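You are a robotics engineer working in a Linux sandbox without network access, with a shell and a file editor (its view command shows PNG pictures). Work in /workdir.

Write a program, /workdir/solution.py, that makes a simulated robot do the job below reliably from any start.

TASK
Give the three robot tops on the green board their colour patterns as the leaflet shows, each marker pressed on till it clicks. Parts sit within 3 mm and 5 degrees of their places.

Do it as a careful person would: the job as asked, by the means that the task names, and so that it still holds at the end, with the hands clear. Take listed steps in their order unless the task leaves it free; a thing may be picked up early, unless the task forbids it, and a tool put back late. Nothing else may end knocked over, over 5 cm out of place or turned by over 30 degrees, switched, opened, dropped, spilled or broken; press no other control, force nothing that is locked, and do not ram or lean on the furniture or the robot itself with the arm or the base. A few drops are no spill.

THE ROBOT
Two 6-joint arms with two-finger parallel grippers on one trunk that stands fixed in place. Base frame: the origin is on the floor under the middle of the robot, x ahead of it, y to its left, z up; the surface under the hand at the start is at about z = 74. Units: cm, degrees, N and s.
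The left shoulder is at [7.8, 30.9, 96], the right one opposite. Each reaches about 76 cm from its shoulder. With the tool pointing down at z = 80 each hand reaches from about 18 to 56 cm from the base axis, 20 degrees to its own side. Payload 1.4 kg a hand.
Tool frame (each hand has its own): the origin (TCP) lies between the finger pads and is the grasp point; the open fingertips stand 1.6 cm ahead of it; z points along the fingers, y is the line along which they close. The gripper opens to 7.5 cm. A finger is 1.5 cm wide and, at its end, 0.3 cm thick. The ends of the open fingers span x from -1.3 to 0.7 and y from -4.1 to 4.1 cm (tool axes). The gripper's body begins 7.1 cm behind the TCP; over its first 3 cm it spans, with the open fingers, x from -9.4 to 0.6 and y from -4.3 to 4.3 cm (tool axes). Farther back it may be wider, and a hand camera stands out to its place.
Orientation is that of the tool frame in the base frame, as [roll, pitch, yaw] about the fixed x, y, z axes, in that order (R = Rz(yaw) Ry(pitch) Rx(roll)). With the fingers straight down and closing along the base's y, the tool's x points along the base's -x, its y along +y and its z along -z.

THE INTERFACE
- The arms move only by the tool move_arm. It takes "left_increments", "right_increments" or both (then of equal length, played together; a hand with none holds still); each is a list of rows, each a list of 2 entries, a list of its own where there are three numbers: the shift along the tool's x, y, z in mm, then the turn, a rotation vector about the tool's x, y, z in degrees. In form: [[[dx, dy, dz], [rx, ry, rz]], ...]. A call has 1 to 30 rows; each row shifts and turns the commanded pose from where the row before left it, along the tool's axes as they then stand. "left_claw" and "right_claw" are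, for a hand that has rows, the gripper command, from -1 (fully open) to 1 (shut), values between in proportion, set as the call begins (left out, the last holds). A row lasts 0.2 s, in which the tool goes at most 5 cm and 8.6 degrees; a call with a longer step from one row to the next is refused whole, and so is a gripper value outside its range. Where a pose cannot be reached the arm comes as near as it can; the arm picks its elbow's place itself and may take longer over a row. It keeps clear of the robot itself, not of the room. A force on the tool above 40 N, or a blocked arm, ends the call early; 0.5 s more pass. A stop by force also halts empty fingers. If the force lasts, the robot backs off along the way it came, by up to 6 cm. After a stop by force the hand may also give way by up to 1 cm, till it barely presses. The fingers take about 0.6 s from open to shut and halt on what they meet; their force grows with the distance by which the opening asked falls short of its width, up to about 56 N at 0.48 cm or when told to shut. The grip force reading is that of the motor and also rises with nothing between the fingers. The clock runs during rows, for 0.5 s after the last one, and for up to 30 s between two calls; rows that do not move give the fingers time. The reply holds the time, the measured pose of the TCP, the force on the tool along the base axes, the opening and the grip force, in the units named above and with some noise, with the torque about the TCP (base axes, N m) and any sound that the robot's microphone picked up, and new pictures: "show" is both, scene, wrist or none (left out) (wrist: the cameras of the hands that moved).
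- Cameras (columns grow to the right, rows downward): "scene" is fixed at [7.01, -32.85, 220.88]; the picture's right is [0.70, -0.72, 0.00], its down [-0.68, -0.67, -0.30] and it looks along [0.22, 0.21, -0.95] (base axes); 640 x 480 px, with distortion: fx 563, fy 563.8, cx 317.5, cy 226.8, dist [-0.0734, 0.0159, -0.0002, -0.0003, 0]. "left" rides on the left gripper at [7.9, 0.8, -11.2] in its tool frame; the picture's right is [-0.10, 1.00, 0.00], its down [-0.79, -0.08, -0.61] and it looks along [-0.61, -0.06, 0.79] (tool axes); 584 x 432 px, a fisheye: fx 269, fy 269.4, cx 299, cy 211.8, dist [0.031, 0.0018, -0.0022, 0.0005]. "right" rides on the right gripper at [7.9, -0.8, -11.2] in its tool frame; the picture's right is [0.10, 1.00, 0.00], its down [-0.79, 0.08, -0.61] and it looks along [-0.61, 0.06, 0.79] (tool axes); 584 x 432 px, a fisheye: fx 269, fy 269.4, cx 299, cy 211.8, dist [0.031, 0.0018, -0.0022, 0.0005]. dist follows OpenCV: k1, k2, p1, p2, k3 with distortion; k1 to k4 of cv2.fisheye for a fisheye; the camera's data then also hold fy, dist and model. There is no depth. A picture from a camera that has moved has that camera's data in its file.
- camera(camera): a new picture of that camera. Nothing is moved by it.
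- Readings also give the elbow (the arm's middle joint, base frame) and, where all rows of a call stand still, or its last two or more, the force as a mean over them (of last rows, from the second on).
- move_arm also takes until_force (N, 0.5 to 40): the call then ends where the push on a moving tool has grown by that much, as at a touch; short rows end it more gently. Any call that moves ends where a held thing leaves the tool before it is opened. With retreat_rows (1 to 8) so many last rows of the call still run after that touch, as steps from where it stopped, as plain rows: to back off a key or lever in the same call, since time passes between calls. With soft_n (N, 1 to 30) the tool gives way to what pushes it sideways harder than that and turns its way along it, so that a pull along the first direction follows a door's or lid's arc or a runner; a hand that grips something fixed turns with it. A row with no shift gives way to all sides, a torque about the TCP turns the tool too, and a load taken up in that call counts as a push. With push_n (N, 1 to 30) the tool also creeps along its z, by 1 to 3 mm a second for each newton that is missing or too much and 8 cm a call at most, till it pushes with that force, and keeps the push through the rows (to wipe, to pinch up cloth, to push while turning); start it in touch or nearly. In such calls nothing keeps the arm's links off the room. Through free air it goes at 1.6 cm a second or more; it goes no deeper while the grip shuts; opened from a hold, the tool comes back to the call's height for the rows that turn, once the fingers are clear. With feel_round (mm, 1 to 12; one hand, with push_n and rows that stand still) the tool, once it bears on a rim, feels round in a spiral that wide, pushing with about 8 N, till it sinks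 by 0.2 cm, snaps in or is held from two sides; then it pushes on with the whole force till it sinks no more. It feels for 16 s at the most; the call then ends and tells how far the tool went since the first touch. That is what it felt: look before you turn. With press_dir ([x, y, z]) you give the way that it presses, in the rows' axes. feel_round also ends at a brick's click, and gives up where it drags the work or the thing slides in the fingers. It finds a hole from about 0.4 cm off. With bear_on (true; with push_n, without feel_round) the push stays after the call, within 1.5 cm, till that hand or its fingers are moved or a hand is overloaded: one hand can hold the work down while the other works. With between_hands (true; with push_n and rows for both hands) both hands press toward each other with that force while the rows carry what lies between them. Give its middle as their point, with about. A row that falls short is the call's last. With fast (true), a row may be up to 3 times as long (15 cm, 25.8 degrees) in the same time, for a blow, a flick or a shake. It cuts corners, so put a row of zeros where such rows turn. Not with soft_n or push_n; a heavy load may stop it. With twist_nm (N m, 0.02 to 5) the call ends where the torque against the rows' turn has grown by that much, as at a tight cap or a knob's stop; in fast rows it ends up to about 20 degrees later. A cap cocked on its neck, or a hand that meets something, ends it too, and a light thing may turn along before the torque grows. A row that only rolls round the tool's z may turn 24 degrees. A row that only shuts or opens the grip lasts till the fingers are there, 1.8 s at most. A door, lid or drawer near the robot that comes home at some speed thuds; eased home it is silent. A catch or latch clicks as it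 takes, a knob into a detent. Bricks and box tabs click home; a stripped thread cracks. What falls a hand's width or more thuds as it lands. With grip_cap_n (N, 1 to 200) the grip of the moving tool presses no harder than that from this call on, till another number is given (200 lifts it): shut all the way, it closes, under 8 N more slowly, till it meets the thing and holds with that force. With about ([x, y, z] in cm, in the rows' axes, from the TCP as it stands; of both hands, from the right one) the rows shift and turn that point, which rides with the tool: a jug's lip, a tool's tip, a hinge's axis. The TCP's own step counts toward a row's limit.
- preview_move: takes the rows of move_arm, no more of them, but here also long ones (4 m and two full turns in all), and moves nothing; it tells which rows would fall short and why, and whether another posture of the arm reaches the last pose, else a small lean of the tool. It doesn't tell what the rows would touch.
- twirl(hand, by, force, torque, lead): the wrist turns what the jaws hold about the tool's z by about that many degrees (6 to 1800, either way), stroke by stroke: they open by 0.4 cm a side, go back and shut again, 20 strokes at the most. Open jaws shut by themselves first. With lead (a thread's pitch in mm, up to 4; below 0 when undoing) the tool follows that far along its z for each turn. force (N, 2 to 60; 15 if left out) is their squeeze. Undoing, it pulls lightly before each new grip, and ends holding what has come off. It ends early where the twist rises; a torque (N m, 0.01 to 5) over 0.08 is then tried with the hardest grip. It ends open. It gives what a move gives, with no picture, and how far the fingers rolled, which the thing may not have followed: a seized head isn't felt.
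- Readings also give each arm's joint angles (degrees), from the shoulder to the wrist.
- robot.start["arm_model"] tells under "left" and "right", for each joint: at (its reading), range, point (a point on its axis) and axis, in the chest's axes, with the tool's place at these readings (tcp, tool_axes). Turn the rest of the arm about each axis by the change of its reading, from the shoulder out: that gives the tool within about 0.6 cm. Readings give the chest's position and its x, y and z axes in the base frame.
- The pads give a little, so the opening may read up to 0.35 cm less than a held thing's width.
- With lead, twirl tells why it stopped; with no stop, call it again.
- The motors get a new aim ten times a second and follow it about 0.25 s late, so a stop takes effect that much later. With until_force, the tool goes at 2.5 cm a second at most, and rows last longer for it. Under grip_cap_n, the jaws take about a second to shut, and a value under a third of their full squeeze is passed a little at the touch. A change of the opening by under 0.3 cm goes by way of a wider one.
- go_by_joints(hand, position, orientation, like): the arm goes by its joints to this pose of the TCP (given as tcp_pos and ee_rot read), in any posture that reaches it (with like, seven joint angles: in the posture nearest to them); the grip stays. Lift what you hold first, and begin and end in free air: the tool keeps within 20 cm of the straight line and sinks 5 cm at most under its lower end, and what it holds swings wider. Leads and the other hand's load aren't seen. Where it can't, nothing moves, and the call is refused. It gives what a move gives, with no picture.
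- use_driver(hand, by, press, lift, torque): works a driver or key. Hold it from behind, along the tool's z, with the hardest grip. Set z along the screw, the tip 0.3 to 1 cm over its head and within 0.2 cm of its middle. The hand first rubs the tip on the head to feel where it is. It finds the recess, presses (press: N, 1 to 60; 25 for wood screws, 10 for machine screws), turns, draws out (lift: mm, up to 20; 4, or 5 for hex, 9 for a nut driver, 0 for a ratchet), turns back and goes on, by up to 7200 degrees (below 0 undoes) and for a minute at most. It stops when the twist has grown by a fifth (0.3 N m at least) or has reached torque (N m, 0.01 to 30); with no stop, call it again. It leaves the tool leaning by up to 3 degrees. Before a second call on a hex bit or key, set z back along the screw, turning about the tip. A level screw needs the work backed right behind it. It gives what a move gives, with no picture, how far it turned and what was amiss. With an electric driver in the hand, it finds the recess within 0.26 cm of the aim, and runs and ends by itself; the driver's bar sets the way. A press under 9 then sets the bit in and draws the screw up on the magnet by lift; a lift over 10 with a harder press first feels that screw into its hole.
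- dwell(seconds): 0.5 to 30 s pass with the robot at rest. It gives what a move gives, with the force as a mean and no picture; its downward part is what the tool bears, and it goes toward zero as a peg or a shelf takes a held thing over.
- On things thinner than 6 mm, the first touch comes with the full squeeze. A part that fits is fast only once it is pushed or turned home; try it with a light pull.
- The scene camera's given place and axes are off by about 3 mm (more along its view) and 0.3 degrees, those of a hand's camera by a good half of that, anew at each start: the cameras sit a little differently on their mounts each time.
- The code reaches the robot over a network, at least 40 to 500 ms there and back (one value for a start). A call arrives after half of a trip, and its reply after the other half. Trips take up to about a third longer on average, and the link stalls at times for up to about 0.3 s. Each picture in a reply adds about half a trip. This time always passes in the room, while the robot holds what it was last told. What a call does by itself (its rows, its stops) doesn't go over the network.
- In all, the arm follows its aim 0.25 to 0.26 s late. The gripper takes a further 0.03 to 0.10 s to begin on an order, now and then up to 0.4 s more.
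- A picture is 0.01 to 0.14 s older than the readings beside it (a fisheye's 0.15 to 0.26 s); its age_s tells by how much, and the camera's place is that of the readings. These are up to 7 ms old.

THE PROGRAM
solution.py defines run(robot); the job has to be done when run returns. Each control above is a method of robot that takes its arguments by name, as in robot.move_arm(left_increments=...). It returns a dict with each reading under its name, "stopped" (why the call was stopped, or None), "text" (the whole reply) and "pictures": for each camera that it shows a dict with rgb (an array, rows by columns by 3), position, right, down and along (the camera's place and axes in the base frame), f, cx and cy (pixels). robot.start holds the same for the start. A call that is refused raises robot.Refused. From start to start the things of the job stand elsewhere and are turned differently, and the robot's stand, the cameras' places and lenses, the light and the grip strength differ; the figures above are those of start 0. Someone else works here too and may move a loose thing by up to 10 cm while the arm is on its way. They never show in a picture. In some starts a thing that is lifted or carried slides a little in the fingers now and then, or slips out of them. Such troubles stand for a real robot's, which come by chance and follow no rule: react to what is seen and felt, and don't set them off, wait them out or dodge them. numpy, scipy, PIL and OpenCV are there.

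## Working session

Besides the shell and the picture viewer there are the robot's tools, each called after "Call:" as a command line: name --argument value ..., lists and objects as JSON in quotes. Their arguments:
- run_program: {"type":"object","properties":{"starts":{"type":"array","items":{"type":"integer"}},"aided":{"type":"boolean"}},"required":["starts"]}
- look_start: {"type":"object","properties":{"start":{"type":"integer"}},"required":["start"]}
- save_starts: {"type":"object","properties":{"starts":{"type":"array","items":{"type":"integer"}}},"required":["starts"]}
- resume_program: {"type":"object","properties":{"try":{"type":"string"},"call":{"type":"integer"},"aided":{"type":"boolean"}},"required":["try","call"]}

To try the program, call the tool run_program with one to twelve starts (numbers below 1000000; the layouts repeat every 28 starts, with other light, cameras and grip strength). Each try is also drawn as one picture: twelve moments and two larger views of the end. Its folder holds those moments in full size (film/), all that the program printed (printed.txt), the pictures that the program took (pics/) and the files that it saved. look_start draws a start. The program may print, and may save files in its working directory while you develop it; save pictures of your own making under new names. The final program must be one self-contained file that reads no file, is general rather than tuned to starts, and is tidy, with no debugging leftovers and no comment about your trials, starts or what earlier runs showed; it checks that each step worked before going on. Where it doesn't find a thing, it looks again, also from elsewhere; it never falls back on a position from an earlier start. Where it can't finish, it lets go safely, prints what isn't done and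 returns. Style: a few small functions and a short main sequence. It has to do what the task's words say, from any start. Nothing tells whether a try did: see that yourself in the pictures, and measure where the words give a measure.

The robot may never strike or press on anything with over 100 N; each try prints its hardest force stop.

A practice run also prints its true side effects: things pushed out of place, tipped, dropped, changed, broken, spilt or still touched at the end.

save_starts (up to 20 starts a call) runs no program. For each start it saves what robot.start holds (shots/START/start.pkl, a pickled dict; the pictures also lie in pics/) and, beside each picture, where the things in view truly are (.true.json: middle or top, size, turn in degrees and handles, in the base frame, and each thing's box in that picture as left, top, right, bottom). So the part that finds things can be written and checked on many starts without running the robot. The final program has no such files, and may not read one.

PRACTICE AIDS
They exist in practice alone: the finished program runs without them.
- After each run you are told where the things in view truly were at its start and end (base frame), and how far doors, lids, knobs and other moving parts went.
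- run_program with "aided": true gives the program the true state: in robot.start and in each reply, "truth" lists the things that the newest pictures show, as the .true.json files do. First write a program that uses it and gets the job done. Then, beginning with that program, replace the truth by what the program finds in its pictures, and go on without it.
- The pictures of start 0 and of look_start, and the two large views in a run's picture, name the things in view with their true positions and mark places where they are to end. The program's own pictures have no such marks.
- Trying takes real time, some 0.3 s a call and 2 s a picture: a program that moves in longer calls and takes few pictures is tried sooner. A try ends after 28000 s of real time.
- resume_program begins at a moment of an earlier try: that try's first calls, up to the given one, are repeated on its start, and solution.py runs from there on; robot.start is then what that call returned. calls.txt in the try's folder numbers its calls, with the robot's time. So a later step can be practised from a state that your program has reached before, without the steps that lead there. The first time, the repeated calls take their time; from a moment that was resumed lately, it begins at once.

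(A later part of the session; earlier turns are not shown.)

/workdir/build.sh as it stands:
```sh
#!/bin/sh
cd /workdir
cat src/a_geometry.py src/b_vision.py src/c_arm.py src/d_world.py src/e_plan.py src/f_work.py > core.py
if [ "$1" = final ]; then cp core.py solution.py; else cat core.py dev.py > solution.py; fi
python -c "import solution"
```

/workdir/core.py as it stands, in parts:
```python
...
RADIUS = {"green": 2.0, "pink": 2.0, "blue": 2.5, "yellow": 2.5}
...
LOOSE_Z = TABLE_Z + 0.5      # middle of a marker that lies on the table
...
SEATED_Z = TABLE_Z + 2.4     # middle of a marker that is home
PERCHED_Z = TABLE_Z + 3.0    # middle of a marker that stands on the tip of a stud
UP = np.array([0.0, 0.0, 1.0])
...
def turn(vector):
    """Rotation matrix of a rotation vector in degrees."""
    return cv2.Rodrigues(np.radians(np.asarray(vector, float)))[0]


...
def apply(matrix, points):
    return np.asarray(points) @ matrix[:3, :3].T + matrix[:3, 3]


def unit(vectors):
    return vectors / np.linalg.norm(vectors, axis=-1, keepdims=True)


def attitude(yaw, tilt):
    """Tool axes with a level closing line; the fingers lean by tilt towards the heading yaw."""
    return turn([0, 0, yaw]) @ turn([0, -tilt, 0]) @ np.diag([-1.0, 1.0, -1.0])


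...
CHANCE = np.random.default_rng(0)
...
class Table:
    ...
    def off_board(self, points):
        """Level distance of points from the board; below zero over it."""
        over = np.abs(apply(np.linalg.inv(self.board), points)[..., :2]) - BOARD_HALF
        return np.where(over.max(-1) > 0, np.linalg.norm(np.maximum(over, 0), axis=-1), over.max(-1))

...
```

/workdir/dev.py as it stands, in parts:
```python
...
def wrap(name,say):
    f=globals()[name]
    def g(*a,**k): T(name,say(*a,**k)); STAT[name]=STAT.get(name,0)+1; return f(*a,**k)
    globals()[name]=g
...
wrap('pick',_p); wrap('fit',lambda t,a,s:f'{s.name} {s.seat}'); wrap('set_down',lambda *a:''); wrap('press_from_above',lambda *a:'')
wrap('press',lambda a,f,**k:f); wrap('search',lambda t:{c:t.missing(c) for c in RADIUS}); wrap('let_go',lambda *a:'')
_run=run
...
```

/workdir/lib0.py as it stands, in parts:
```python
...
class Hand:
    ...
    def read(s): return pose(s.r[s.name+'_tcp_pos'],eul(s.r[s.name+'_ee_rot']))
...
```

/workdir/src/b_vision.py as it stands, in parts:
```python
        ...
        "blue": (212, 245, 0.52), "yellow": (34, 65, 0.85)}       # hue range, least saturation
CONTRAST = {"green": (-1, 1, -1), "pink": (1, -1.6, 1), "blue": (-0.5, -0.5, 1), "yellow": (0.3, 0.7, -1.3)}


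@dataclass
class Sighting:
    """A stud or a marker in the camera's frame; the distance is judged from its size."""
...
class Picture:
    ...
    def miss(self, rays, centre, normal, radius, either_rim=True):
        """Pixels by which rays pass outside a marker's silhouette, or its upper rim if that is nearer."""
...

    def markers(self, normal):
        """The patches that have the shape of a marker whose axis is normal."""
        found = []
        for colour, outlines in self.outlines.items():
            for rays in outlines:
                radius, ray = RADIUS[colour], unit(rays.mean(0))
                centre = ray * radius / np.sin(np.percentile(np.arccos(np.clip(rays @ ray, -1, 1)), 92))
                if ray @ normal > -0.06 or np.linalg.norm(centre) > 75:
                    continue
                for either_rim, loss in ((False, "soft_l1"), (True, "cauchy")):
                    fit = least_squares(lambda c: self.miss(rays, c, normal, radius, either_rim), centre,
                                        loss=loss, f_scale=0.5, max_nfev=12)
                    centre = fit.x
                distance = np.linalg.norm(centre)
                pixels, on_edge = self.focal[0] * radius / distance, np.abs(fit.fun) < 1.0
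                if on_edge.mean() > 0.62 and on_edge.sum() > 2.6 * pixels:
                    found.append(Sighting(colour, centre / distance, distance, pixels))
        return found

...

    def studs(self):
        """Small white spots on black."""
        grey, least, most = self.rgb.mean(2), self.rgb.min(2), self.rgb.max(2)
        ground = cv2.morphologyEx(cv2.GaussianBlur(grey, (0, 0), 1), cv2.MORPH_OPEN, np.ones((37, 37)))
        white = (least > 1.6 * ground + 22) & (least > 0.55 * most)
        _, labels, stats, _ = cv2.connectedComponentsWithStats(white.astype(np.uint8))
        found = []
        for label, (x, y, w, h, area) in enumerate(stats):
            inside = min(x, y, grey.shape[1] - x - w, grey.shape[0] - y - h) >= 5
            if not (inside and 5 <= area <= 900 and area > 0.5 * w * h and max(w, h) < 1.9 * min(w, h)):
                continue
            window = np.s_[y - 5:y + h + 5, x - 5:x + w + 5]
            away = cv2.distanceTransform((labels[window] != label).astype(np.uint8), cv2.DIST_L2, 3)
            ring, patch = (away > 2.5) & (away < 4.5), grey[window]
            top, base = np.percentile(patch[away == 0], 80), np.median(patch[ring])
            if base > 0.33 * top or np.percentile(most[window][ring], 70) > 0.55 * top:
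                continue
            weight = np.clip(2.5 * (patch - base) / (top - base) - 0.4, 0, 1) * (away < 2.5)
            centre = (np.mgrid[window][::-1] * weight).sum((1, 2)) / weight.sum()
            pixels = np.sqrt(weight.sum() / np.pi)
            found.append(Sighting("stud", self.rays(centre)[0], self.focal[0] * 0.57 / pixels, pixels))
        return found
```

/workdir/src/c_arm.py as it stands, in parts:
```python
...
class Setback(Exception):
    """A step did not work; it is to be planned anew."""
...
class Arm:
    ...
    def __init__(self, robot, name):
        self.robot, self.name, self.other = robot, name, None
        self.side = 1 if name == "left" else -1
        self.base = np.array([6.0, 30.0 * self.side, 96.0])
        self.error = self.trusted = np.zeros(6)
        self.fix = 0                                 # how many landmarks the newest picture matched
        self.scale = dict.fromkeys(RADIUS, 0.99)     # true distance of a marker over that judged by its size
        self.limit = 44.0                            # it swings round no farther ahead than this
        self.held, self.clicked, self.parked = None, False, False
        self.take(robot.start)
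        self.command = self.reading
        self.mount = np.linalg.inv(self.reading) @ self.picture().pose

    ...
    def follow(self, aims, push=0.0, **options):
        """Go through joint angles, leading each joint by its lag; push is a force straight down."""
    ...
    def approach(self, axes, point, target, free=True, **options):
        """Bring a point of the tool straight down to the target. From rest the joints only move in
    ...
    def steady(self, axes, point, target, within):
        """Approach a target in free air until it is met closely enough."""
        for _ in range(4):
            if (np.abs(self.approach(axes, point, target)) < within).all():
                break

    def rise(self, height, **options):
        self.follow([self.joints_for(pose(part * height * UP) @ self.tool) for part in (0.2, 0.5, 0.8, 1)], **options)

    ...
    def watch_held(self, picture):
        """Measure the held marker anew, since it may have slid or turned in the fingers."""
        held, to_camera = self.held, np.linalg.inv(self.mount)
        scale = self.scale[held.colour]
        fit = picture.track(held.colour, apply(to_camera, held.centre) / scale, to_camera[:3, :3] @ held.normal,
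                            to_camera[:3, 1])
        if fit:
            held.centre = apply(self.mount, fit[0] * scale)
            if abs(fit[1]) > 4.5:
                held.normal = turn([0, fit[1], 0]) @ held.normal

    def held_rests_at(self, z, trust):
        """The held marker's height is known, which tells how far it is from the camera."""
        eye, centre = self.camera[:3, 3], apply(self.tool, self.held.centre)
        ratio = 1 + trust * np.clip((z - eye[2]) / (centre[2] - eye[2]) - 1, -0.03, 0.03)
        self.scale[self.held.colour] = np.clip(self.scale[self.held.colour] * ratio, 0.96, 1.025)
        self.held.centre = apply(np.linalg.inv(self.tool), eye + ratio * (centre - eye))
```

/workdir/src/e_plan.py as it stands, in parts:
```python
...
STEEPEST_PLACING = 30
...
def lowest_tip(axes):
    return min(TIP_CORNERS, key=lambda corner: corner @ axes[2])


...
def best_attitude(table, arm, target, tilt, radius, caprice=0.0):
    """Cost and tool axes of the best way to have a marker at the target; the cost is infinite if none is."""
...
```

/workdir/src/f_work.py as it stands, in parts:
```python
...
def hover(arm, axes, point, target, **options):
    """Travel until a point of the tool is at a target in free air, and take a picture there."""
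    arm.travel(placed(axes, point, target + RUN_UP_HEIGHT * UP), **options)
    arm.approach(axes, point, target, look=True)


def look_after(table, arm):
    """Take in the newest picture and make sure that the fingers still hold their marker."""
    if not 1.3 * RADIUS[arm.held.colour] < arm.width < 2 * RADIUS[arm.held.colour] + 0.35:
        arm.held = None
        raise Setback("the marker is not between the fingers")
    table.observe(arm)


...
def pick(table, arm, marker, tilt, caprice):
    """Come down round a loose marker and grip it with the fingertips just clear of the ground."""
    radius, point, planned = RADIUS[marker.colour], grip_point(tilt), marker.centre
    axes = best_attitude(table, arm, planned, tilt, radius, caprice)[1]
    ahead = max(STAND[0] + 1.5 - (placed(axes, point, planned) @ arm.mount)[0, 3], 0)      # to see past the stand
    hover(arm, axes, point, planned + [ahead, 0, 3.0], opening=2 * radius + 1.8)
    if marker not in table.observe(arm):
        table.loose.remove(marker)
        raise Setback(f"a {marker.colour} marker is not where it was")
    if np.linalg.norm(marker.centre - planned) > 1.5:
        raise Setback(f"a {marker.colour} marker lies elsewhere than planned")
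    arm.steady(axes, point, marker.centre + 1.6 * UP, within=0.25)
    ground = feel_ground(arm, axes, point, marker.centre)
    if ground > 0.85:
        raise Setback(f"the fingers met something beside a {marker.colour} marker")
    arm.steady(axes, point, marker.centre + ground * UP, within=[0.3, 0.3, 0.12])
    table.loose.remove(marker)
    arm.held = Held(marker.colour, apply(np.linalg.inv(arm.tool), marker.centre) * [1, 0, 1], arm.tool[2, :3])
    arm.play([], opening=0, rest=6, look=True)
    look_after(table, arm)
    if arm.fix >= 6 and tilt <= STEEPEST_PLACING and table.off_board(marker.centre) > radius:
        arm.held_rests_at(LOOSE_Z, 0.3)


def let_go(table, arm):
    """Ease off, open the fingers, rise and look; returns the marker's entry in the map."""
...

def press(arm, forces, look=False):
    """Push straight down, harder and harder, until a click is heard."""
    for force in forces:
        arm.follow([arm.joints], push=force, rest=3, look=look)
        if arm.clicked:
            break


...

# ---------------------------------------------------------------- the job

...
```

```bash
cd /workdir; python - <<'E'
s=open('src/b_vision.py').read()
a=s.index('    def markers(self, normal):'); b=s.index('    def studs(self):')
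s=s[:a]+'''    def _fit(self, rays, radius, guess, normal, axis=np.zeros(3)):
        """Fit a marker's centre to its outline; a fourth number in the guess is its turn about axis."""
        for either_rim, loss in ((False, "soft_l1"), (True, "cauchy")):
            fit = least_squares(lambda x: self.miss(rays, x[:3], turn(x[3:].sum() * axis) @ normal, radius, either_rim),
                                guess, loss=loss, f_scale=0.5, x_scale=[1, 1, 1, 20][:len(guess)], max_nfev=5 * len(guess))
            guess = fit.x
        return fit

    def markers(self, normal):
        """The patches that have the shape of a marker whose axis is normal."""
        found = []
        for colour, outlines in self.outlines.items():
            for rays in outlines:
                radius, ray = SEEN_RADIUS[colour], unit(rays.mean(0))
                centre = ray * radius / np.sin(np.percentile(np.arccos(np.clip(rays @ ray, -1, 1)), 92))
                if ray @ normal > -0.06 or np.linalg.norm(centre) > 75:
                    continue
                fit = self._fit(rays, radius, centre, normal)
                distance = np.linalg.norm(fit.x)
                pixels, on_edge = self.focal[0] * radius / distance, np.abs(fit.fun) < 1.0
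                if on_edge.mean() > 0.62 and on_edge.sum() > 2.6 * pixels:
                    found.append(Sighting(colour, fit.x / distance, distance, pixels))
        return found

    def track(self, colour, centre, normal, axis):
        """Centre of a marker near the given one and its turn about axis, if plain; None if it isn't there."""
        radius, rays = SEEN_RADIUS[colour], np.vstack([np.zeros((0, 3))] + self.outlines[colour])
        rays = rays[rays @ unit(centre) > np.cos(1.7 * radius / np.linalg.norm(centre))]
        if len(rays) < 60:
            return None
        level, turned = (self._fit(rays, radius, guess, normal, axis) for guess in (centre, [*centre, 0.0]))
        fit = turned if turned.cost < 0.8 * level.cost - 8 else level
        return (fit.x[:3], fit.x[3:].sum()) if (np.abs(fit.fun) < 1.0).sum() > 90 else None

'''+s[b:]
s=s.replace('''"yellow": (0.3, 0.7, -1.3)}
''','''"yellow": (0.3, 0.7, -1.3)}
SEEN_RADIUS = {"green": 1.955, "pink": 1.975, "blue": 2.47, "yellow": 2.475}      # the rims are rounded and shaded
''')
open('src/b_vision.py','w').write(s)

s=open('src/c_arm.py').read()
s=s.replace("dict.fromkeys(RADIUS, 0.99) ","dict.fromkeys(RADIUS, 1.0)  ")
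s=s.replace('''            held.centre = apply(self.mount, fit[0] * scale)
            if abs(fit[1]) > 4.5:
                held.normal = turn([0, fit[1], 0]) @ held.normal
''','''            held.centre, held.normal = apply(self.mount, fit[0] * scale), turn([0, fit[1], 0]) @ held.normal
''')
s=s.replace("ratio, 0.96, 1.025)","ratio, 0.975, 1.025)")
open('src/c_arm.py','w').write(s)

s=open('src/f_work.py').read()
s=s.replace('''    if arm.fix >= 6 and tilt <= STEEPEST_PLACING and table.off_board(marker.centre) > radius:
        arm.held_rests_at(LOOSE_Z, 0.3)
''','')
a=s.index('def press(arm'); b=s.index('# ---------------------------------------------------------------- the job')
s=s[:a]+'''def press(table, arm, slot):
    """Push the held marker down, harder while it looks to be over the stud; returns its offset from home."""
    for force in (6, 11, 17):
        arm.follow([arm.joints], push=force, rest=3, look=True)
        look_after(table, arm)
        off = apply(arm.tool, arm.held.centre) - slot.seat
        if arm.clicked or (np.abs(off) > [0.3, 0.3, 0.5]).any():
            break
    return off


def seat(table, arm, slot, axes):
    """Lower the held marker on the stud and press; where it stands on the stud's tip, aim anew."""
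    for trial in range(8):
        axes = attitude(np.degrees(np.arctan2(-axes[0, 1], axes[1, 1])), arm.held.tilt)
        aim = slot.seat + CHANCE.normal(0, 0.04 * max(trial - 2, 0), 3) * [1, 1, 0]
        arm.steady(axes, arm.held.centre, aim + 1.3 * UP, within=[0.12, 0.12, 0.3])
        arm.approach(axes, arm.held.centre, aim + 0.3 * UP, free=False)
        off = press(table, arm, slot)
        if arm.clicked:
            return arm.held_rests_at(SEATED_Z, 0.5)
        if np.abs(off).max() < 0.3:
            return None
        if (np.abs(off) < [0.6, 0.6, 1.1]).all() and off[2] > 0.45:
            arm.held_rests_at(PERCHED_Z, 0.4)
    raise Setback(f"the hole was not found at the {slot.name}")


def press_from_above(arm, slot, axes):
    """Press a marker that has dropped onto its stud with the shut fingertips."""
    arm.approach(axes, lowest_tip(axes), slot.seat + 2.5 * UP, opening=0)
    arm.approach(axes, lowest_tip(axes), slot.seat + 0.2 * UP, free=False)
    for force in (7, 13, 19):
        if not arm.clicked:
            arm.follow([arm.joints], push=force, rest=3)
    arm.rise(4.0)


def fit(table, arm, slot):
    """Put the held marker on the slot's stud and press it until it clicks."""
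    axes = best_attitude(table, arm, slot.seat, arm.held.tilt, RADIUS[slot.colour])[1]
    if axes is None:
        raise Setback(f"the {slot.name} is out of reach in this grip")
    hover(arm, axes, arm.held.centre, slot.seat + 2.2 * UP)
    look_after(table, arm)
    if arm.fix < 2:
        raise Setback("the studs are not seen")
    arm.clicked = False
    seat(table, arm, slot, axes)
    marker = let_go(table, arm)
    if not arm.clicked and np.linalg.norm(marker.centre - slot.seat) < 0.6:
        press_from_above(arm, slot, axes)
    if not arm.clicked:
        raise Setback(f"no click was heard at the {slot.name}")
    slot.filled = True
    table.loose.remove(marker)


'''+s[b:]
open('src/f_work.py','w').write(s)
s=open('dev.py').read()
s=s.replace("wrap('press',lambda a,f,**k:f)","wrap('press',lambda *a:'')")
open('dev.py','w').write(s)
E
./build.sh
```

```text
(no output)
```

Call:
run_program --starts '[30,31,32,33,34,37,38,39,40,43,50,53]' --aided true

```text
start 30: the program ran to its end; ended at 706 s after 259 calls; force stops 0; side effects: none; picture: runs/020_start30/film.png
truly, at the start (base frame, cm): team marker middle [36.6, -9.8, 74.5], turned -5.0 degrees; number marker middle [63.6, 28.4, 74.5], turned 63.0 degrees; number marker middle [31.7, -27.6, 74.5], turned 52.0 degrees; number marker middle [76.6, 25.7, 74.5], turned -175.0 degrees; number marker middle [27.6, -4.5, 74.5], turned 9.0 degrees; team marker middle [29.7, 15.0, 74.5], turned 36.0 degrees; number marker middle [36.4, 50.6, 74.5], turned 166.0 degrees; number marker middle [67.9, -30.5, 74.5], turned -157.0 degrees; number marker middle [33.9, 40.2, 74.5], turned -8.0 degrees; number marker middle [51.9, 38.9, 74.5], turned -121.0 degrees; team marker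 middle [32.8, 26.4, 74.5], turned -4.0 degrees; number marker middle [48.2, -36.7, 74.5], turned -176.0 degrees; number marker middle [29.4, -11.8, 74.5], turned 115.0 degrees; number marker middle [56.0, 49.9, 74.5], turned -96.0 degrees; number marker middle [40.9, -31.4, 74.5], turned 147.0 degrees
truly, at the end (base frame, cm): team marker middle [49.8, -12.3, 76.4], turned 4.0 degrees; number marker middle [55.3, 9.5, 76.4], turned 53.0 degrees; number marker middle [55.3, 2.5, 76.4], turned 120.0 degrees; number marker middle [76.6, 25.7, 74.5], turned -175.0 degrees; number marker middle [55.3, -8.8, 76.4], turned -28.0 degrees; team marker middle [49.8, 6.0, 76.4], turned 40.0 degrees; number marker middle [55.3, 27.8, 76.4], turned 142.0 degrees; number marker middle [46.3, 11.5, 76.4], turned -92.0 degrees; number marker middle [46.3, 29.8, 76.4], turned -38.0 degrees; number marker middle [46.3, 18.8, 76.4], turned -128.0 degrees; team marker middle [49.8, 24.3, 76.4], turned -3.0 degrees; number marker middle [46.3, 0.5, 76.4], turned -130.0 degrees; number marker middle [55.3, -15.8, 76.4], turned 94.0 degrees; number marker middle [55.3, 20.8, 76.4], turned -128.0 degrees; number marker middle [46.3, -17.8, 76.4], turned 166.0 degrees
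Setback: a green marker lies elsewhere than planned.
Setback: a green marker is out of reach.
Setback: a green marker is out of reach.
Setback: a green marker is out of reach.
Setback: a green marker is out of reach.
Setback: a green marker is out of reach.
Setback: a green marker is out of reach.
Setback: a green marker is out of reach.
Setback: a green marker is out of reach.
Setback: a green marker is out of reach.
Setback: a green marker is out of reach.
Setback: a green marker is out of reach.
Setback: a green marker is out of reach.
Setback: a green marker is out of reach.
Setback: a green marker is out of reach.
Setback: a green marker is out of reach.
Setback: a green marker is out of reach.
Not done: the green marker at the near left of the right top.
{'search': 1, 'pick': 16, 'fit': 14, 'press': 19, 'let_go': 15, 'set_down': 1} real 1080 pics 93

start 31: the program ran to its end; ended at 809 s after 306 calls; force stops 0; side effects: none; picture: runs/020_start31/film.png
truly, at the start (base frame, cm): team marker middle [43.7, -55.8, 74.5], turned -159.0 degrees; number marker middle [41.2, 17.5, 74.5], turned 51.0 degrees; number marker middle [63.9, -60.0, 74.5], turned 102.0 degrees; number marker middle [56.6, 18.9, 74.5], turned 153.0 degrees; number marker middle [60.7, -44.4, 74.5], turned 56.0 degrees; team marker middle [31.7, 20.9, 74.5], turned 146.0 degrees; number marker middle [50.2, 30.7, 74.5], turned 121.0 degrees; number marker middle [37.2, -23.8, 74.5], turned 100.0 degrees; number marker middle [68.6, 12.9, 74.5], turned 120.0 degrees; number marker middle [48.7, 22.5, 74.5], turned 116.0 degrees; team marker middle [65.2, 25.9, 74.5], turned -35.0 degrees; number marker middle [45.5, -44.6, 74.5], turned 77.0 degrees; number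 marker middle [29.7, -33.1, 74.5], turned -12.0 degrees; number marker middle [33.0, -8.8, 74.5], turned -74.0 degrees; number marker middle [53.3, -47.9, 74.5], turned 11.0 degrees
truly, at the end (base frame, cm): team marker middle [49.8, -32.3, 76.4], turned -129.0 degrees; number marker middle [55.3, 0.8, 76.4], turned 80.0 degrees; number marker middle [46.3, -26.8, 76.4], turned 122.0 degrees; number marker middle [55.3, -17.5, 76.4], turned 85.0 degrees; number marker middle [55.3, -35.8, 76.4], turned 74.0 degrees; team marker middle [49.8, -14.0, 76.4], turned 102.0 degrees; number marker middle [55.3, 7.8, 76.4], turned 106.0 degrees; number marker middle [46.3, -8.5, 76.4], turned 97.0 degrees; number marker middle [46.3, 9.8, 76.4], turned 109.0 degrees; number marker middle [46.3, -1.2, 76.4], turned 59.0 degrees; team marker middle [49.8, 4.3, 76.4], turned -61.0 degrees; number marker middle [46.3, -19.5, 76.4], turned 172.0 degrees; number marker middle [55.3, -28.8, 76.4], turned 18.0 degrees; number marker middle [55.3, -10.5, 76.4], turned -91.0 degrees; number marker middle [46.3, -37.8, 76.4], turned 42.0 degrees
Setback: a green marker lies elsewhere than planned.
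{'search': 1, 'pick': 19, 'fit': 15, 'press': 18, 'let_go': 18, 'set_down': 3} real 1185 pics 104

start 32: the program ran to its end; ended at 669 s after 250 calls; force stops 0; side effects: none; picture: runs/020_start32/film.png
truly, at the start (base frame, cm): team marker middle [49.9, -35.8, 74.5], turned 177.0 degrees; number marker middle [58.6, -3.1, 74.5], turned -23.0 degrees; number marker middle [26.5, -27.8, 74.5], turned -173.0 degrees; number marker middle [34.2, 31.0, 74.5], turned -91.0 degrees; number marker middle [57.7, -30.6, 74.5], turned -85.0 degrees; team marker middle [25.6, -18.9, 74.5], turned 160.0 degrees; number marker middle [42.8, 26.3, 74.5], turned -41.0 degrees; number marker middle [28.9, -49.1, 74.5], turned 178.0 degrees; number marker middle [58.0, 21.9, 74.5], turned -28.0 degrees; number marker middle [30.8, -4.1, 74.5], turned -77.0 degrees; team marker middle [25.6, 29.1, 74.5], turned -141.0 degrees; number marker middle [29.9, 2.8, 74.5], turned -151.0 degrees; number marker middle [39.1, -50.9, 74.5], turned 140.0 degrees; number marker middle [27.3, 12.0, 74.5], turned 39.0 degrees; number marker middle [35.4, -35.1, 74.5], turned -98.0 degrees
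truly, at the end (base frame, cm): team marker middle [44.8, -22.3, 76.4], turned -115.0 degrees; number marker middle [50.3, -0.5, 76.4], turned -16.0 degrees; number marker middle [41.3, -9.5, 76.4], turned 160.0 degrees; number marker middle [50.3, 17.8, 76.4], turned -129.0 degrees; number marker middle [50.3, -18.8, 76.4], turned -69.0 degrees; team marker middle [44.8, -4.0, 76.4], turned 134.0 degrees; number marker middle [41.3, 8.8, 76.4], turned 54.0 degrees; number marker middle [41.3, -16.8, 76.4], turned -141.0 degrees; number marker middle [50.3, 10.8, 76.4], turned -42.0 degrees; number marker middle [41.3, 1.5, 76.4], turned -72.0 degrees; team marker middle [44.8, 14.3, 76.4], turned -102.0 degrees; number marker middle [50.3, -7.5, 76.4], turned 172.0 degrees; number marker middle [41.3, -27.8, 76.4], turned -173.0 degrees; number marker middle [41.3, 19.8, 76.4], turned 83.0 degrees; number marker middle [50.3, -25.8, 76.4], turned -143.0 degrees
Setback: a blue marker lies elsewhere than planned.
{'search': 1, 'pick': 16, 'fit': 15, 'press': 16, 'let_go': 15} real 1022 pics 97

start 33: the program ran to its end; ended at 745 s after 264 calls; force stops 0; side effects: none; picture: runs/020_start33/film.png
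truly, at the start (base frame, cm): team marker middle [29.9, -2.2, 74.5], turned 163.0 degrees; number marker middle [44.2, 51.0, 74.5], turned -131.0 degrees; number marker middle [37.3, -47.3, 74.5], turned 103.0 degrees; number marker middle [37.7, 41.2, 74.5], turned 27.0 degrees; number marker middle [52.8, -32.0, 74.5], turned -167.0 degrees; team marker middle [35.3, -11.3, 74.5], turned -23.0 degrees; number marker middle [35.1, 19.2, 74.5], turned -105.0 degrees; number marker middle [71.0, -27.8, 74.5], turned -138.0 degrees; number marker middle [49.6, 38.8, 74.5], turned -164.0 degrees; number marker middle [62.7, 21.0, 74.5], turned -119.0 degrees; team marker middle [38.3, 31.4, 74.5], turned 124.0 degrees; number marker middle [35.7, -36.4, 74.5], turned 74.0 degrees; number marker middle [29.3, -21.9, 74.5], turned 111.0 degrees; number marker middle [28.1, 16.1, 74.5], turned -55.0 degrees; number marker middle [63.1, -34.3, 74.5], turned -153.0 degrees
truly, at the end (base frame, cm): team marker middle [49.8, -17.3, 76.4], turned 129.0 degrees; number marker middle [55.3, 15.8, 76.4], turned -176.0 degrees; number marker middle [46.3, -11.8, 76.4], turned 126.0 degrees; number marker middle [55.3, 22.8, 76.4], turned 0.0 degrees; number marker middle [55.3, -20.8, 76.4], turned -154.0 degrees; team marker middle [49.8, 1.0, 76.4], turned -19.0 degrees; number marker middle [55.3, -2.5, 76.4], turned -146.0 degrees; number marker middle [46.3, 6.5, 76.4], turned -90.0 degrees; number marker middle [46.3, 24.8, 76.4], turned 177.0 degrees; number marker middle [46.3, 13.8, 76.4], turned -102.0 degrees; team marker middle [49.8, 19.3, 76.4], turned 128.0 degrees; number marker middle [46.3, -4.5, 76.4], turned 117.0 degrees; number marker middle [55.3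, -13.8, 76.4], turned 90.0 degrees; number marker middle [55.3, 4.5, 76.4], turned -9.0 degrees; number marker middle [46.3, -22.8, 76.4], turned -139.0 degrees
Setback: a pink marker lies elsewhere than planned.
{'pick': 17, 'fit': 15, 'press': 17, 'let_go': 16, 'set_down': 1} real 1084 pics 96

start 34: the program ran to its end; ended at 759 s after 279 calls; force stops 0; side effects: none; picture: runs/020_start34/film.png
truly, at the start (base frame, cm): team marker middle [38.7, -35.7, 74.5], turned -22.0 degrees; number marker middle [62.6, 33.6, 74.5], turned -21.0 degrees; number marker middle [46.5, -24.6, 74.5], turned -144.0 degrees; number marker middle [54.2, 48.6, 74.5], turned -126.0 degrees; number marker middle [62.8, -17.9, 74.5], turned -33.0 degrees; team marker middle [36.3, 3.4, 74.5], turned 41.0 degrees; number marker middle [35.5, 27.9, 74.5], turned -23.0 degrees; number marker middle [54.6, -29.1, 74.5], turned 130.0 degrees; number marker middle [37.9, 44.8, 74.5], turned -137.0 degrees; number marker middle [37.5, 18.4, 74.5], turned -22.0 degrees; team marker middle [49.7, 39.0, 74.5], turned 81.0 degrees; number marker middle [34.4, -24.8, 74.5], turned -37.0 degrees; number marker middle [62.5, -7.6, 74.5], turned 19.0 degrees; number marker middle [39.4, 36.3, 74.5], turned 139.0 degrees; number marker middle [64.1, -34.6, 74.5], turned -2.0 degrees
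truly, at the end (base frame, cm): team marker middle [49.8, -12.3, 76.4], turned 10.0 degrees; number marker middle [55.3, 9.5, 76.4], turned -37.0 degrees; number marker middle [46.3, 11.5, 76.4], turned -156.0 degrees; number marker middle [55.3, 27.8, 76.4], turned -149.0 degrees; number marker middle [55.3, -15.8, 76.4], turned -29.0 degrees; team marker middle [49.8, 6.0, 76.4], turned 34.0 degrees; number marker middle [46.3, 18.8, 76.4], turned -15.0 degrees; number marker middle [46.3, -6.8, 76.4], turned 118.0 degrees; number marker middle [55.3, 20.8, 76.4], turned -172.0 degrees; number marker middle [55.3, 2.5, 76.4], turned -51.0 degrees; team marker middle [49.8, 24.3, 76.4], turned 53.0 degrees; number marker middle [46.3, 0.5, 76.4], turned -9.0 degrees; number marker middle [55.3, -8.8, 76.4], turned 20.0 degrees; number marker middle [46.3, 29.8, 76.4], turned 159.0 degrees; number marker middle [46.3, -17.8, 76.4], turned 19.0 degrees
Setback: a pink marker lies elsewhere than planned.
Setback: a pink marker lies elsewhere than planned.
{'pick': 18, 'fit': 15, 'press': 21, 'let_go': 16, 'set_down': 1} real 1088 pics 99

start 37: the program ran to its end; ended at 781 s after 269 calls; force stops 0; side effects: none; picture: runs/020_start37/film.png
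truly, at the start (base frame, cm): team marker middle [31.1, -20.9, 74.5], turned -136.0 degrees; number marker middle [54.5, 35.3, 74.5], turned 158.0 degrees; number marker middle [55.7, -40.1, 74.5], turned -98.0 degrees; number marker middle [57.0, 11.8, 74.5], turned -127.0 degrees; number marker middle [58.0, -20.8, 74.5], turned 154.0 degrees; team marker middle [29.9, -0.1, 74.5], turned -9.0 degrees; number marker middle [25.8, 16.0, 74.5], turned 126.0 degrees; number marker middle [46.3, -32.2, 74.5], turned -105.0 degrees; number marker middle [47.2, 31.5, 74.5], turned -115.0 degrees; number marker middle [24.9, 7.0, 74.5], turned 78.0 degrees; team marker middle [26.3, 36.1, 74.5], turned 121.0 degrees; number marker middle [28.7, -9.1, 74.5], turned -96.0 degrees; number marker middle [36.3, -42.2, 74.5], turned 58.0 degrees; number marker middle [35.2, 32.9, 74.5], turned 109.0 degrees; number marker middle [27.5, -31.6, 74.5], turned -146.0 degrees
truly, at the end (base frame, cm): team marker middle [44.8, -17.3, 76.4], turned -137.0 degrees; number marker middle [50.3, 15.8, 76.4], turned 104.0 degrees; number marker middle [41.3, -11.8, 76.4], turned -59.0 degrees; number marker middle [41.3, 13.8, 76.4], turned -122.0 degrees; number marker middle [50.3, -13.8, 76.4], turned 165.0 degrees; team marker middle [44.8, 1.0, 76.4], turned -22.0 degrees; number marker middle [50.3, 22.8, 76.4], turned -179.0 degrees; number marker middle [41.3, -4.5, 76.4], turned -66.0 degrees; number marker middle [50.3, 4.5, 76.4], turned 143.0 degrees; number marker middle [50.3, -2.5, 76.4], turned 18.0 degrees; team marker middle [44.8, 19.3, 76.4], turned 48.0 degrees; number marker middle [41.3, 6.5, 76.4], turned -80.0 degrees; number marker middle [41.3, -22.8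, 76.4], turned 91.0 degrees; number marker middle [41.3, 24.8, 76.4], turned 135.0 degrees; number marker middle [50.3, -20.8, 76.4], turned -171.0 degrees
Setback: a green marker lies elsewhere than planned.
{'pick': 16, 'fit': 15, 'press': 19, 'let_go': 15} real 1086 pics 96

start 38: the program ran to its end; ended at 753 s after 276 calls; force stops 0; side effects: none; picture: runs/020_start38/film.png
truly, at the start (base frame, cm): team marker middle [36.5, -29.5, 74.5], turned -111.0 degrees; number marker middle [31.6, -2.4, 74.5], turned -146.0 degrees; number marker middle [30.6, -48.9, 74.5], turned -115.0 degrees; number marker middle [53.4, 27.2, 74.5], turned 23.0 degrees; number marker middle [59.7, -42.5, 74.5], turned 126.0 degrees; team marker middle [33.8, 12.8, 74.5], turned 160.0 degrees; number marker middle [45.5, 34.3, 74.5], turned -86.0 degrees; number marker middle [51.3, -56.5, 74.5], turned 155.0 degrees; number marker middle [65.7, 28.1, 74.5], turned 178.0 degrees; number marker middle [39.2, 23.6, 74.5], turned 33.0 degrees; team marker middle [38.1, 31.8, 74.5], turned -174.0 degrees; number marker middle [28.4, -39.8, 74.5], turned -175.0 degrees; number marker middle [44.3, -56.1, 74.5], turned -11.0 degrees; number marker middle [62.2, -3.5, 74.5], turned -165.0 degrees; number marker middle [64.8, -26.1, 74.5], turned -154.0 degrees
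truly, at the end (base frame, cm): team marker middle [49.8, -27.3, 76.4], turned -108.0 degrees; number marker middle [46.3, 14.8, 76.4], turned -116.0 degrees; number marker middle [46.3, -14.5, 76.4], turned -58.0 degrees; number marker middle [46.3, 3.8, 76.4], turned -46.0 degrees; number marker middle [55.3, -30.8, 76.4], turned 138.0 degrees; team marker middle [49.8, -9.0, 76.4], turned 129.0 degrees; number marker middle [55.3, 12.8, 76.4], turned -102.0 degrees; number marker middle [46.3, -21.8, 76.4], turned 176.0 degrees; number marker middle [55.3, 5.8, 76.4], turned 153.0 degrees; number marker middle [55.3, -12.5, 76.4], turned -31.0 degrees; team marker middle [49.8, 9.3, 76.4], turned 158.0 degrees; number marker middle [46.3, -3.5, 76.4], turned -137.0 degrees; number marker middle [46.3, -32.8, 76.4], turned 29.0 degrees; number marker middle [55.3, -5.5, 76.4], turned -155.0 degrees; number marker middle [55.3, -23.8, 76.4], turned -151.0 degrees
{'search': 1, 'pick': 17, 'fit': 15, 'press': 15, 'let_go': 17, 'set_down': 2} real 1109 pics 94

start 39: the program ran to its end; ended at 665 s after 257 calls; force stops 0; side effects: none; picture: runs/020_start39/film.png
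truly, at the start (base frame, cm): team marker middle [26.2, 0.4, 74.5], turned -148.0 degrees; number marker middle [59.4, 28.3, 74.5], turned -3.0 degrees; number marker middle [28.6, -24.8, 74.5], turned 52.0 degrees; number marker middle [48.6, 46.6, 74.5], turned 64.0 degrees; number marker middle [25.0, -32.8, 74.5], turned 77.0 degrees; team marker middle [29.7, 33.2, 74.5], turned 118.0 degrees; number marker middle [26.0, 8.5, 74.5], turned -99.0 degrees; number marker middle [47.7, -36.2, 74.5], turned -102.0 degrees; number marker middle [40.4, 40.3, 74.5], turned -12.0 degrees; number marker middle [28.8, 17.1, 74.5], turned -134.0 degrees; team marker middle [62.7, 52.3, 74.5], turned 94.0 degrees; number marker middle [31.1, 23.9, 74.5], turned -8.0 degrees; number marker middle [45.0, -25.7, 74.5], turned -40.0 degrees; number marker middle [33.5, 46.4, 74.5], turned 92.0 degrees; number marker middle [53.4, -26.8, 74.5], turned 23.0 degrees
truly, at the end (base frame, cm): team marker middle [44.8, -12.3, 76.4], turned 170.0 degrees; number marker middle [50.3, 9.5, 76.4], turned -15.0 degrees; number marker middle [41.3, 0.5, 76.4], turned 70.0 degrees; number marker middle [50.3, 27.8, 76.4], turned 40.0 degrees; number marker middle [41.3, -17.8, 76.4], turned 155.0 degrees; team marker middle [44.8, 6.0, 76.4], turned 80.0 degrees; number marker middle [41.3, 11.5, 76.4], turned -60.0 degrees; number marker middle [41.3, -6.8, 76.4], turned -101.0 degrees; number marker middle [41.3, 29.8, 76.4], turned -39.0 degrees; number marker middle [50.3, 2.5, 76.4], turned -116.0 degrees; team marker middle [44.8, 24.3, 76.4], turned 44.0 degrees; number marker middle [41.3, 18.8, 76.4], turned 19.0 degrees; number marker middle [50.3, -8.8, 76.4], turned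 -71.0 degrees; number marker middle [50.3, 20.8, 76.4], turned 49.0 degrees; number marker middle [50.3, -15.8, 76.4], turned 7.0 degrees
{'pick': 16, 'set_down': 1, 'let_go': 16, 'fit': 15, 'press': 16} real 1023 pics 99

start 40: the program ran to its end; ended at 616 s after 249 calls; force stops 0; side effects: none; picture: runs/020_start40/film.png
truly, at the start (base frame, cm): team marker middle [35.3, -7.2, 74.5], turned -90.0 degrees; number marker middle [44.7, 49.8, 74.5], turned -16.0 degrees; number marker middle [51.4, -37.8, 74.5], turned 31.0 degrees; number marker middle [61.5, 33.5, 74.5], turned 150.0 degrees; number marker middle [44.1, -40.0, 74.5], turned 161.0 degrees; team marker middle [35.4, 4.4, 74.5], turned -50.0 degrees; number marker middle [34.6, 36.4, 74.5], turned -142.0 degrees; number marker middle [56.8, -25.9, 74.5], turned 176.0 degrees; number marker middle [62.9, 48.0, 74.5], turned -107.0 degrees; number marker middle [33.0, 19.3, 74.5], turned -167.0 degrees; team marker middle [35.6, 12.4, 74.5], turned -7.0 degrees; number marker middle [36.6, -30.2, 74.5], turned -101.0 degrees; number marker middle [36.1, -22.3, 74.5], turned 101.0 degrees; number marker middle [52.9, 39.3, 74.5], turned -51.0 degrees; number marker middle [64.0, -36.1, 74.5], turned -53.0 degrees
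truly, at the end (base frame, cm): team marker middle [49.8, -12.3, 76.4], turned -106.0 degrees; number marker middle [55.3, 20.8, 76.4], turned -53.0 degrees; number marker middle [46.3, -6.8, 76.4], turned 30.0 degrees; number marker middle [46.3, -17.8, 76.4], turned -167.0 degrees; team marker middle [49.8, 6.0, 76.4], turned -38.0 degrees; number marker middle [55.3, 27.8, 76.4], turned -158.0 degrees; number marker middle [46.3, 11.5, 76.4], turned -152.0 degrees; number marker middle [46.3, 29.8, 76.4], turned -134.0 degrees; number marker middle [55.3, 2.5, 76.4], turned -175.0 degrees; team marker middle [49.8, 24.3, 76.4], turned 16.0 degrees; number marker middle [46.3, 0.5, 76.4], turned -64.0 degrees; number marker middle [55.3, -8.8, 76.4], turned 110.0 degrees; number marker middle [55.3, 9.5, 76.4], turned -75.0 degrees; number marker middle [55.3, -15.8, 76.4], turned -31.0 degrees
{'pick': 15, 'fit': 15, 'press': 15, 'let_go': 15} real 909 pics 86

start 43: the program ran to its end; ended at 676 s after 263 calls; force stops 0; side effects: none; picture: runs/020_start43/film.png
truly, at the start (base frame, cm): team marker middle [31.9, -30.8, 74.5], turned 177.0 degrees; number marker middle [27.9, 27.7, 74.5], turned 0.0 degrees; number marker middle [44.5, -48.0, 74.5], turned 141.0 degrees; number marker middle [50.8, 19.5, 74.5], turned 24.0 degrees; number marker middle [33.3, -50.8, 74.5], turned -71.0 degrees; team marker middle [31.6, -3.8, 74.5], turned 84.0 degrees; number marker middle [28.3, 20.0, 74.5], turned -76.0 degrees; number marker middle [32.3, -43.1, 74.5], turned 20.0 degrees; number marker middle [42.0, 23.2, 74.5], turned 97.0 degrees; number marker middle [29.7, -15.9, 74.5], turned -150.0 degrees; team marker middle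 [67.9, 18.3, 74.5], turned -26.0 degrees; number marker middle [25.4, -26.6, 74.5], turned 10.0 degrees; number marker middle [25.0, -47.0, 74.5], turned -53.0 degrees; number marker middle [30.7, 7.2, 74.5], turned 87.0 degrees; number marker middle [64.9, -48.5, 74.5], turned -11.0 degrees; leaflet middle [72.3, -17.1, 87.3], turned -106.0 degrees
truly, at the end (base frame, cm): team marker middle [44.8, -32.3, 76.4], turned 176.0 degrees; number marker middle [50.3, 0.8, 76.4], turned 33.0 degrees; number marker middle [41.3, -26.8, 76.4], turned 162.0 degrees; number marker middle [41.3, -1.2, 76.4], turned -34.0 degrees; number marker middle [41.3, -37.8, 76.4], turned -26.0 degrees; team marker middle [44.8, -14.0, 76.4], turned 90.0 degrees; number marker middle [50.3, 7.8, 76.4], turned -39.0 degrees; number marker middle [41.3, -19.5, 76.4], turned 43.0 degrees; number marker middle [41.3, 9.8, 76.4], turned 78.0 degrees; number marker middle [50.3, -17.5, 76.4], turned -175.0 degrees; team marker middle [44.8, 4.3, 76.4], turned -49.0 degrees; number marker middle [41.3, -8.5, 76.4], turned -59.0 degrees; number marker middle [50.3, -28.8, 76.4], turned 20.0 degrees; number marker middle [50.3, -10.5, 76.4], turned 65.0 degrees; number marker middle [50.3, -35.8, 76.4], turned 10.0 degrees
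{'pick': 17, 'set_down': 2, 'let_go': 17, 'fit': 15, 'press': 15} real 1039 pics 98

start 50: the program ran to its end; ended at 820 s after 282 calls; force stops 0; side effects: none; picture: runs/020_start50/film.png
truly, at the start (base frame, cm): team marker middle [51.5, -44.4, 74.5], turned -96.0 degrees; number marker middle [29.4, 30.6, 74.5], turned -143.0 degrees; number marker middle [27.5, -33.2, 74.5], turned 163.0 degrees; number marker middle [37.0, 34.2, 74.5], turned 125.0 degrees; number marker middle [37.9, -54.0, 74.5], turned 65.0 degrees; team marker middle [25.4, 23.3, 74.5], turned -11.0 degrees; number marker middle [52.6, 8.5, 74.5], turned 48.0 degrees; number marker middle [19.8, -32.9, 74.5], turned 119.0 degrees; number marker middle [33.4, 21.4, 74.5], turned 17.0 degrees; number marker middle [25.5, -9.4, 74.5], turned 36.0 degrees; team marker middle [23.3, 12.7, 74.5], turned -20.0 degrees; number marker middle [22.0, -19.8, 74.5], turned 160.0 degrees; number marker middle [37.3, -39.0, 74.5], turned -22.0 degrees; number marker middle [23.0, 0.2, 74.5], turned 8.0 degrees; number marker middle [24.9, -40.7, 74.5], turned -108.0 degrees; leaflet middle [69.1, -8.1, 87.3], turned -85.0 degrees
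truly, at the end (base frame, cm): team marker middle [39.8, -27.3, 76.4], turned -55.0 degrees; number marker middle [45.3, 5.8, 76.4], turned -134.0 degrees; number marker middle [36.3, -21.8, 76.4], turned 157.0 degrees; number marker middle [45.3, 12.8, 76.4], turned 104.0 degrees; number marker middle [36.3, -32.8, 76.4], turned 116.0 degrees; team marker middle [39.8, -9.0, 76.4], turned -60.0 degrees; number marker middle [36.3, 3.8, 76.4], turned -8.0 degrees; number marker middle [36.3, -14.5, 76.4], turned 103.0 degrees; number marker middle [36.3, 14.8, 76.4], turned 69.0 degrees; number marker middle [45.3, -12.5, 76.4], turned -7.0 degrees; team marker middle [39.8, 9.3, 76.4], turned -58.0 degrees; number marker middle [36.3, -3.5, 76.4], turned 172.0 degrees; number marker middle [45.3, -23.8, 76.4], turned 73.0 degrees; number marker middle [45.3, -5.5, 76.4], turned -31.0 degrees; number marker middle [45.3, -30.8, 76.4], turned -49.0 degrees
Setback: the hole was not found at the near right of the middle top.
{'search': 1, 'pick': 16, 'fit': 16, 'press': 23, 'let_go': 16, 'set_down': 1} real 1177 pics 109

start 53: the program ran to its end; ended at 719 s after 246 calls; force stops 0; side effects: none; picture: runs/020_start53/film.png
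truly, at the start (base frame, cm): team marker middle [26.8, -21.8, 74.5], turned 5.0 degrees; number marker middle [37.4, 33.1, 74.5], turned 24.0 degrees; number marker middle [32.1, -41.0, 74.5], turned -21.0 degrees; number marker middle [35.9, 41.3, 74.5], turned -5.0 degrees; number marker middle [50.3, -36.9, 74.5], turned -94.0 degrees; team marker middle [19.9, -6.2, 74.5], turned 80.0 degrees; number marker middle [20.9, 36.9, 74.5], turned -6.0 degrees; number marker middle [23.9, -38.5, 74.5], turned -108.0 degrees; number marker middle [46.8, 33.1, 74.5], turned 58.0 degrees; number marker middle [23.8, 6.8, 74.5], turned -52.0 degrees; team marker middle [26.7, 24.1, 74.5], turned -22.0 degrees; number marker middle [27.2, -10.8, 74.5], turned -115.0 degrees; number marker middle [24.3, -29.3, 74.5], turned -165.0 degrees; number marker middle [60.0, 26.2, 74.5], turned 151.0 degrees; number marker middle [43.4, -29.1, 74.5], turned -60.0 degrees
truly, at the end (base frame, cm): team marker middle [39.8, -17.3, 76.4], turned 13.0 degrees; number marker middle [45.3, 15.8, 76.4], turned -41.0 degrees; number marker middle [36.3, -11.8, 76.4], turned -7.0 degrees; number marker middle [45.3, 22.8, 76.4], turned -35.0 degrees; number marker middle [36.3, -22.8, 76.4], turned -41.0 degrees; team marker middle [39.8, 1.0, 76.4], turned 163.0 degrees; number marker middle [36.3, 13.8, 76.4], turned -48.0 degrees; number marker middle [36.3, -4.5, 76.4], turned -3.0 degrees; number marker middle [36.3, 24.8, 76.4], turned 5.0 degrees; number marker middle [45.3, -2.5, 76.4], turned -112.0 degrees; team marker middle [39.8, 19.3, 76.4], turned -25.0 degrees; number marker middle [36.3, 6.5, 76.4], turned -149.0 degrees; number marker middle [45.3, -13.8, 76.4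], turned -75.0 degrees; number marker middle [45.3, 4.5, 76.4], turned 143.0 degrees; number marker middle [45.3, -20.8, 76.4], turned 40.0 degrees
{'pick': 15, 'fit': 15, 'press': 15, 'let_go': 15} real 1014 pics 91
```

```bash
cd /workdir; ls runs/020_start40 runs/020_start40/film; for r in 30 31 32 33 34 37; do echo == $r; grep -B3 "elsewhere" runs/020_start$r/trace.txt | grep -v "appr\|PRINT" | sed 's/  */ /g' | cut -c1-170; done; grep -c snap runs/020_start*/trace.txt; grep -h '!!' runs/020_start*/trace.txt | grep -v "'snap'}" | cut -c1-200
```

```text
runs/020_start40:
calls.txt
film
film.png
log.pkl
pics
printed.txt
solution.py
trace.txt

runs/020_start40/film:
00_0s.png
01_26s.png
02_51s.png
03_87s.png
04_114s.png
05_148s.png
06_186s.png
07_236s.png
08_296s.png
09_411s.png
10_509s.png
11_616s.png
== 30
[ 27] pick left green [37. 50.47 74.5 ] tilt 12 t=76.8
[ 29] see l fix 6 shown 5 jump 0.40 w 5.77 m [44.01 46.45 74.47] e 0.20 off [-7.12 3.65 3.16] F [-4.07, -2.86, 1.02] true [43.3, 46.5, 74.5] 0
== 31
[161] pick right green [35.37 9.91 74.52] tilt 20 t=389.7
[163] see r fix 4 shown 1 jump 0.50 w 5.85 m [34.69 17.5 74.47] e 0.26 off [ 0.57 -8.01 3.07] F [-3.09, -4.76, 1.27] true [34.6, 17.4, 74.5] 0
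== 32
[152] pick right blue [ 46.68 -27.32 77.99] tilt 12 t=366.4
[154] see r fix 11 shown 3 jump 0.43 w 6.76 m [ 49.95 -35.91 74.51] e 0.17 off [-3.09 8.87 6.94] F [-5.4, -0.69, 0.29] true [49.9, -35.8, 74.5] 0
== 33
[ 23] pick right pink [ 50.82 -24.13 77.39] tilt 12 t=25.3
[ 25] see r fix 11 shown 2 jump 0.24 w 5.76 m [ 52.99 -32.14 74.49] e 0.15 off [-2.11 7.97 5.82] F [-6.7, -1.35, 0.63] true [52.8, -32.0, 74.5] 0
== 34
[145] pick right pink [58.15 -4.02 75.87] tilt 30 t=24.5
[147] see r fix 12 shown 2 jump 0.31 w 5.85 m [63.04 -7.56 74.5 ] e 0.18 off [-4.99 3.07 4.17] F [-8.44, -4.83, 0.75] true [62.5, -7.6, 74.5] 0
--
[213] pick right pink [ 59.3 -17.57 75.68] tilt 20 t=583.6
[215] see r fix 8 shown 3 jump 0.53 w 5.79 m [ 63.37 -17.8 74.48] e 0.18 off [-3.99 0.82 4.46] F [-8.4, -2.27, 0.5] true [62.8, -17.9, 74.5] 0
== 37
[150] pick left green [29.05 -9.09 74.52] tilt 12 t=391.7
[152] see l fix 4 shown 1 jump 0.27 w 5.73 m [27.97 -0.9 74.51] e 0.11 off [ 1.04 -7.89 3.12] F [-3.59, 5.21, 1.0] true [27.6, -0.8, 74.5] 0
runs/020_start30/trace.txt:14
runs/020_start31/trace.txt:15
runs/020_start32/trace.txt:15
runs/020_start33/trace.txt:15
runs/020_start34/trace.txt:15
runs/020_start37/trace.txt:15
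runs/020_start38/trace.txt:15
runs/020_start39/trace.txt:15
runs/020_start40/trace.txt:15
runs/020_start43/trace.txt:15
runs/020_start50/trace.txt:15
runs/020_start53/trace.txt:15
```

```bash
cd /workdir; head -3 runs/020_start30/trace.txt | cut -c1-250; grep -n "pick\|PRINT" runs/020_start30/trace.txt | sed 's/  */ /g' | cut -c1-100 | head -24; grep -n "PRINT" runs/020_start50/trace.txt
```

```text
[  6] board [50.17  5.89] [array([-1.15,  0.42,  0.13, -3.68, -1.03,  1.25]), array([-0.96,  0.21,  0.1 , -2.38, -0.77, -0.26])] {'green': 1, 'pink': 0, 'blue': 0, 'yellow': 0}
[  6] search {'green': 1, 'pink': 0, 'blue': 0, 'yellow': 0}
[  7]   see r fix 18 shown 10 jump 0.37 w 0.48
8:[ 12] pick left blue [33.4 26.45 74.47] tilt 12 t=40.2
27:[ 27] pick left green [37. 50.47 74.5 ] tilt 12 t=76.8
30:[ 29] PRINT Setback: a green marker lies elsewhere than planned.
31:[ 29] pick left green [44.01 46.45 74.47] tilt 12 t=83.4
66:[ 57] pick left pink [56.63 49.88 74.49] tilt 20 t=152.4
85:[ 72] pick left pink [34.46 40.18 74.51] tilt 12 t=190.5
105:[ 88] pick left green [52.43 38.79 74.5 ] tilt 12 t=230.0
125:[104] pick left yellow [30.16 14.87 74.49] tilt 12 t=268.8
144:[119] pick left pink [64.09 28.23 74.49] tilt 30 t=307.0
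163:[134] PRINT Setback: a green marker is out of reach.
164:[134] PRINT Setback: a green marker is out of reach.
165:[135] pick right green [ 31.9 -27.77 74.5 ] tilt 30 t=35.2
186:[152] pick right green [ 68.11 -30.79 74.49] tilt 40 t=396.4
200:[165] pick left green [35.79 -1.97 74.49] tilt 5 t=352.4
227:[187] pick right green [ 48.34 -36.92 74.47] tilt 12 t=449.2
246:[202] pick right blue [37.01 -9.89 74.5 ] tilt 12 t=547.8
264:[216] pick right pink [27.97 -4.55 74.49] tilt 20 t=583.0
282:[230] pick right pink [ 29.7 -11.93 74.49] tilt 12 t=619.6
300:[244] PRINT Setback: a green marker is out of reach.
301:[244] PRINT Setback: a green marker is out of reach.
302:[244] PRINT Setback: a green marker is out of reach.
303:[244] PRINT Setback: a green marker is out of reach.
304:[244] PRINT Setback: a green marker is out of reach.
305:[244] PRINT Setback: a green marker is out of reach.
226:[185] PRINT Setback: the hole was not found at the near right of the middle top.
```

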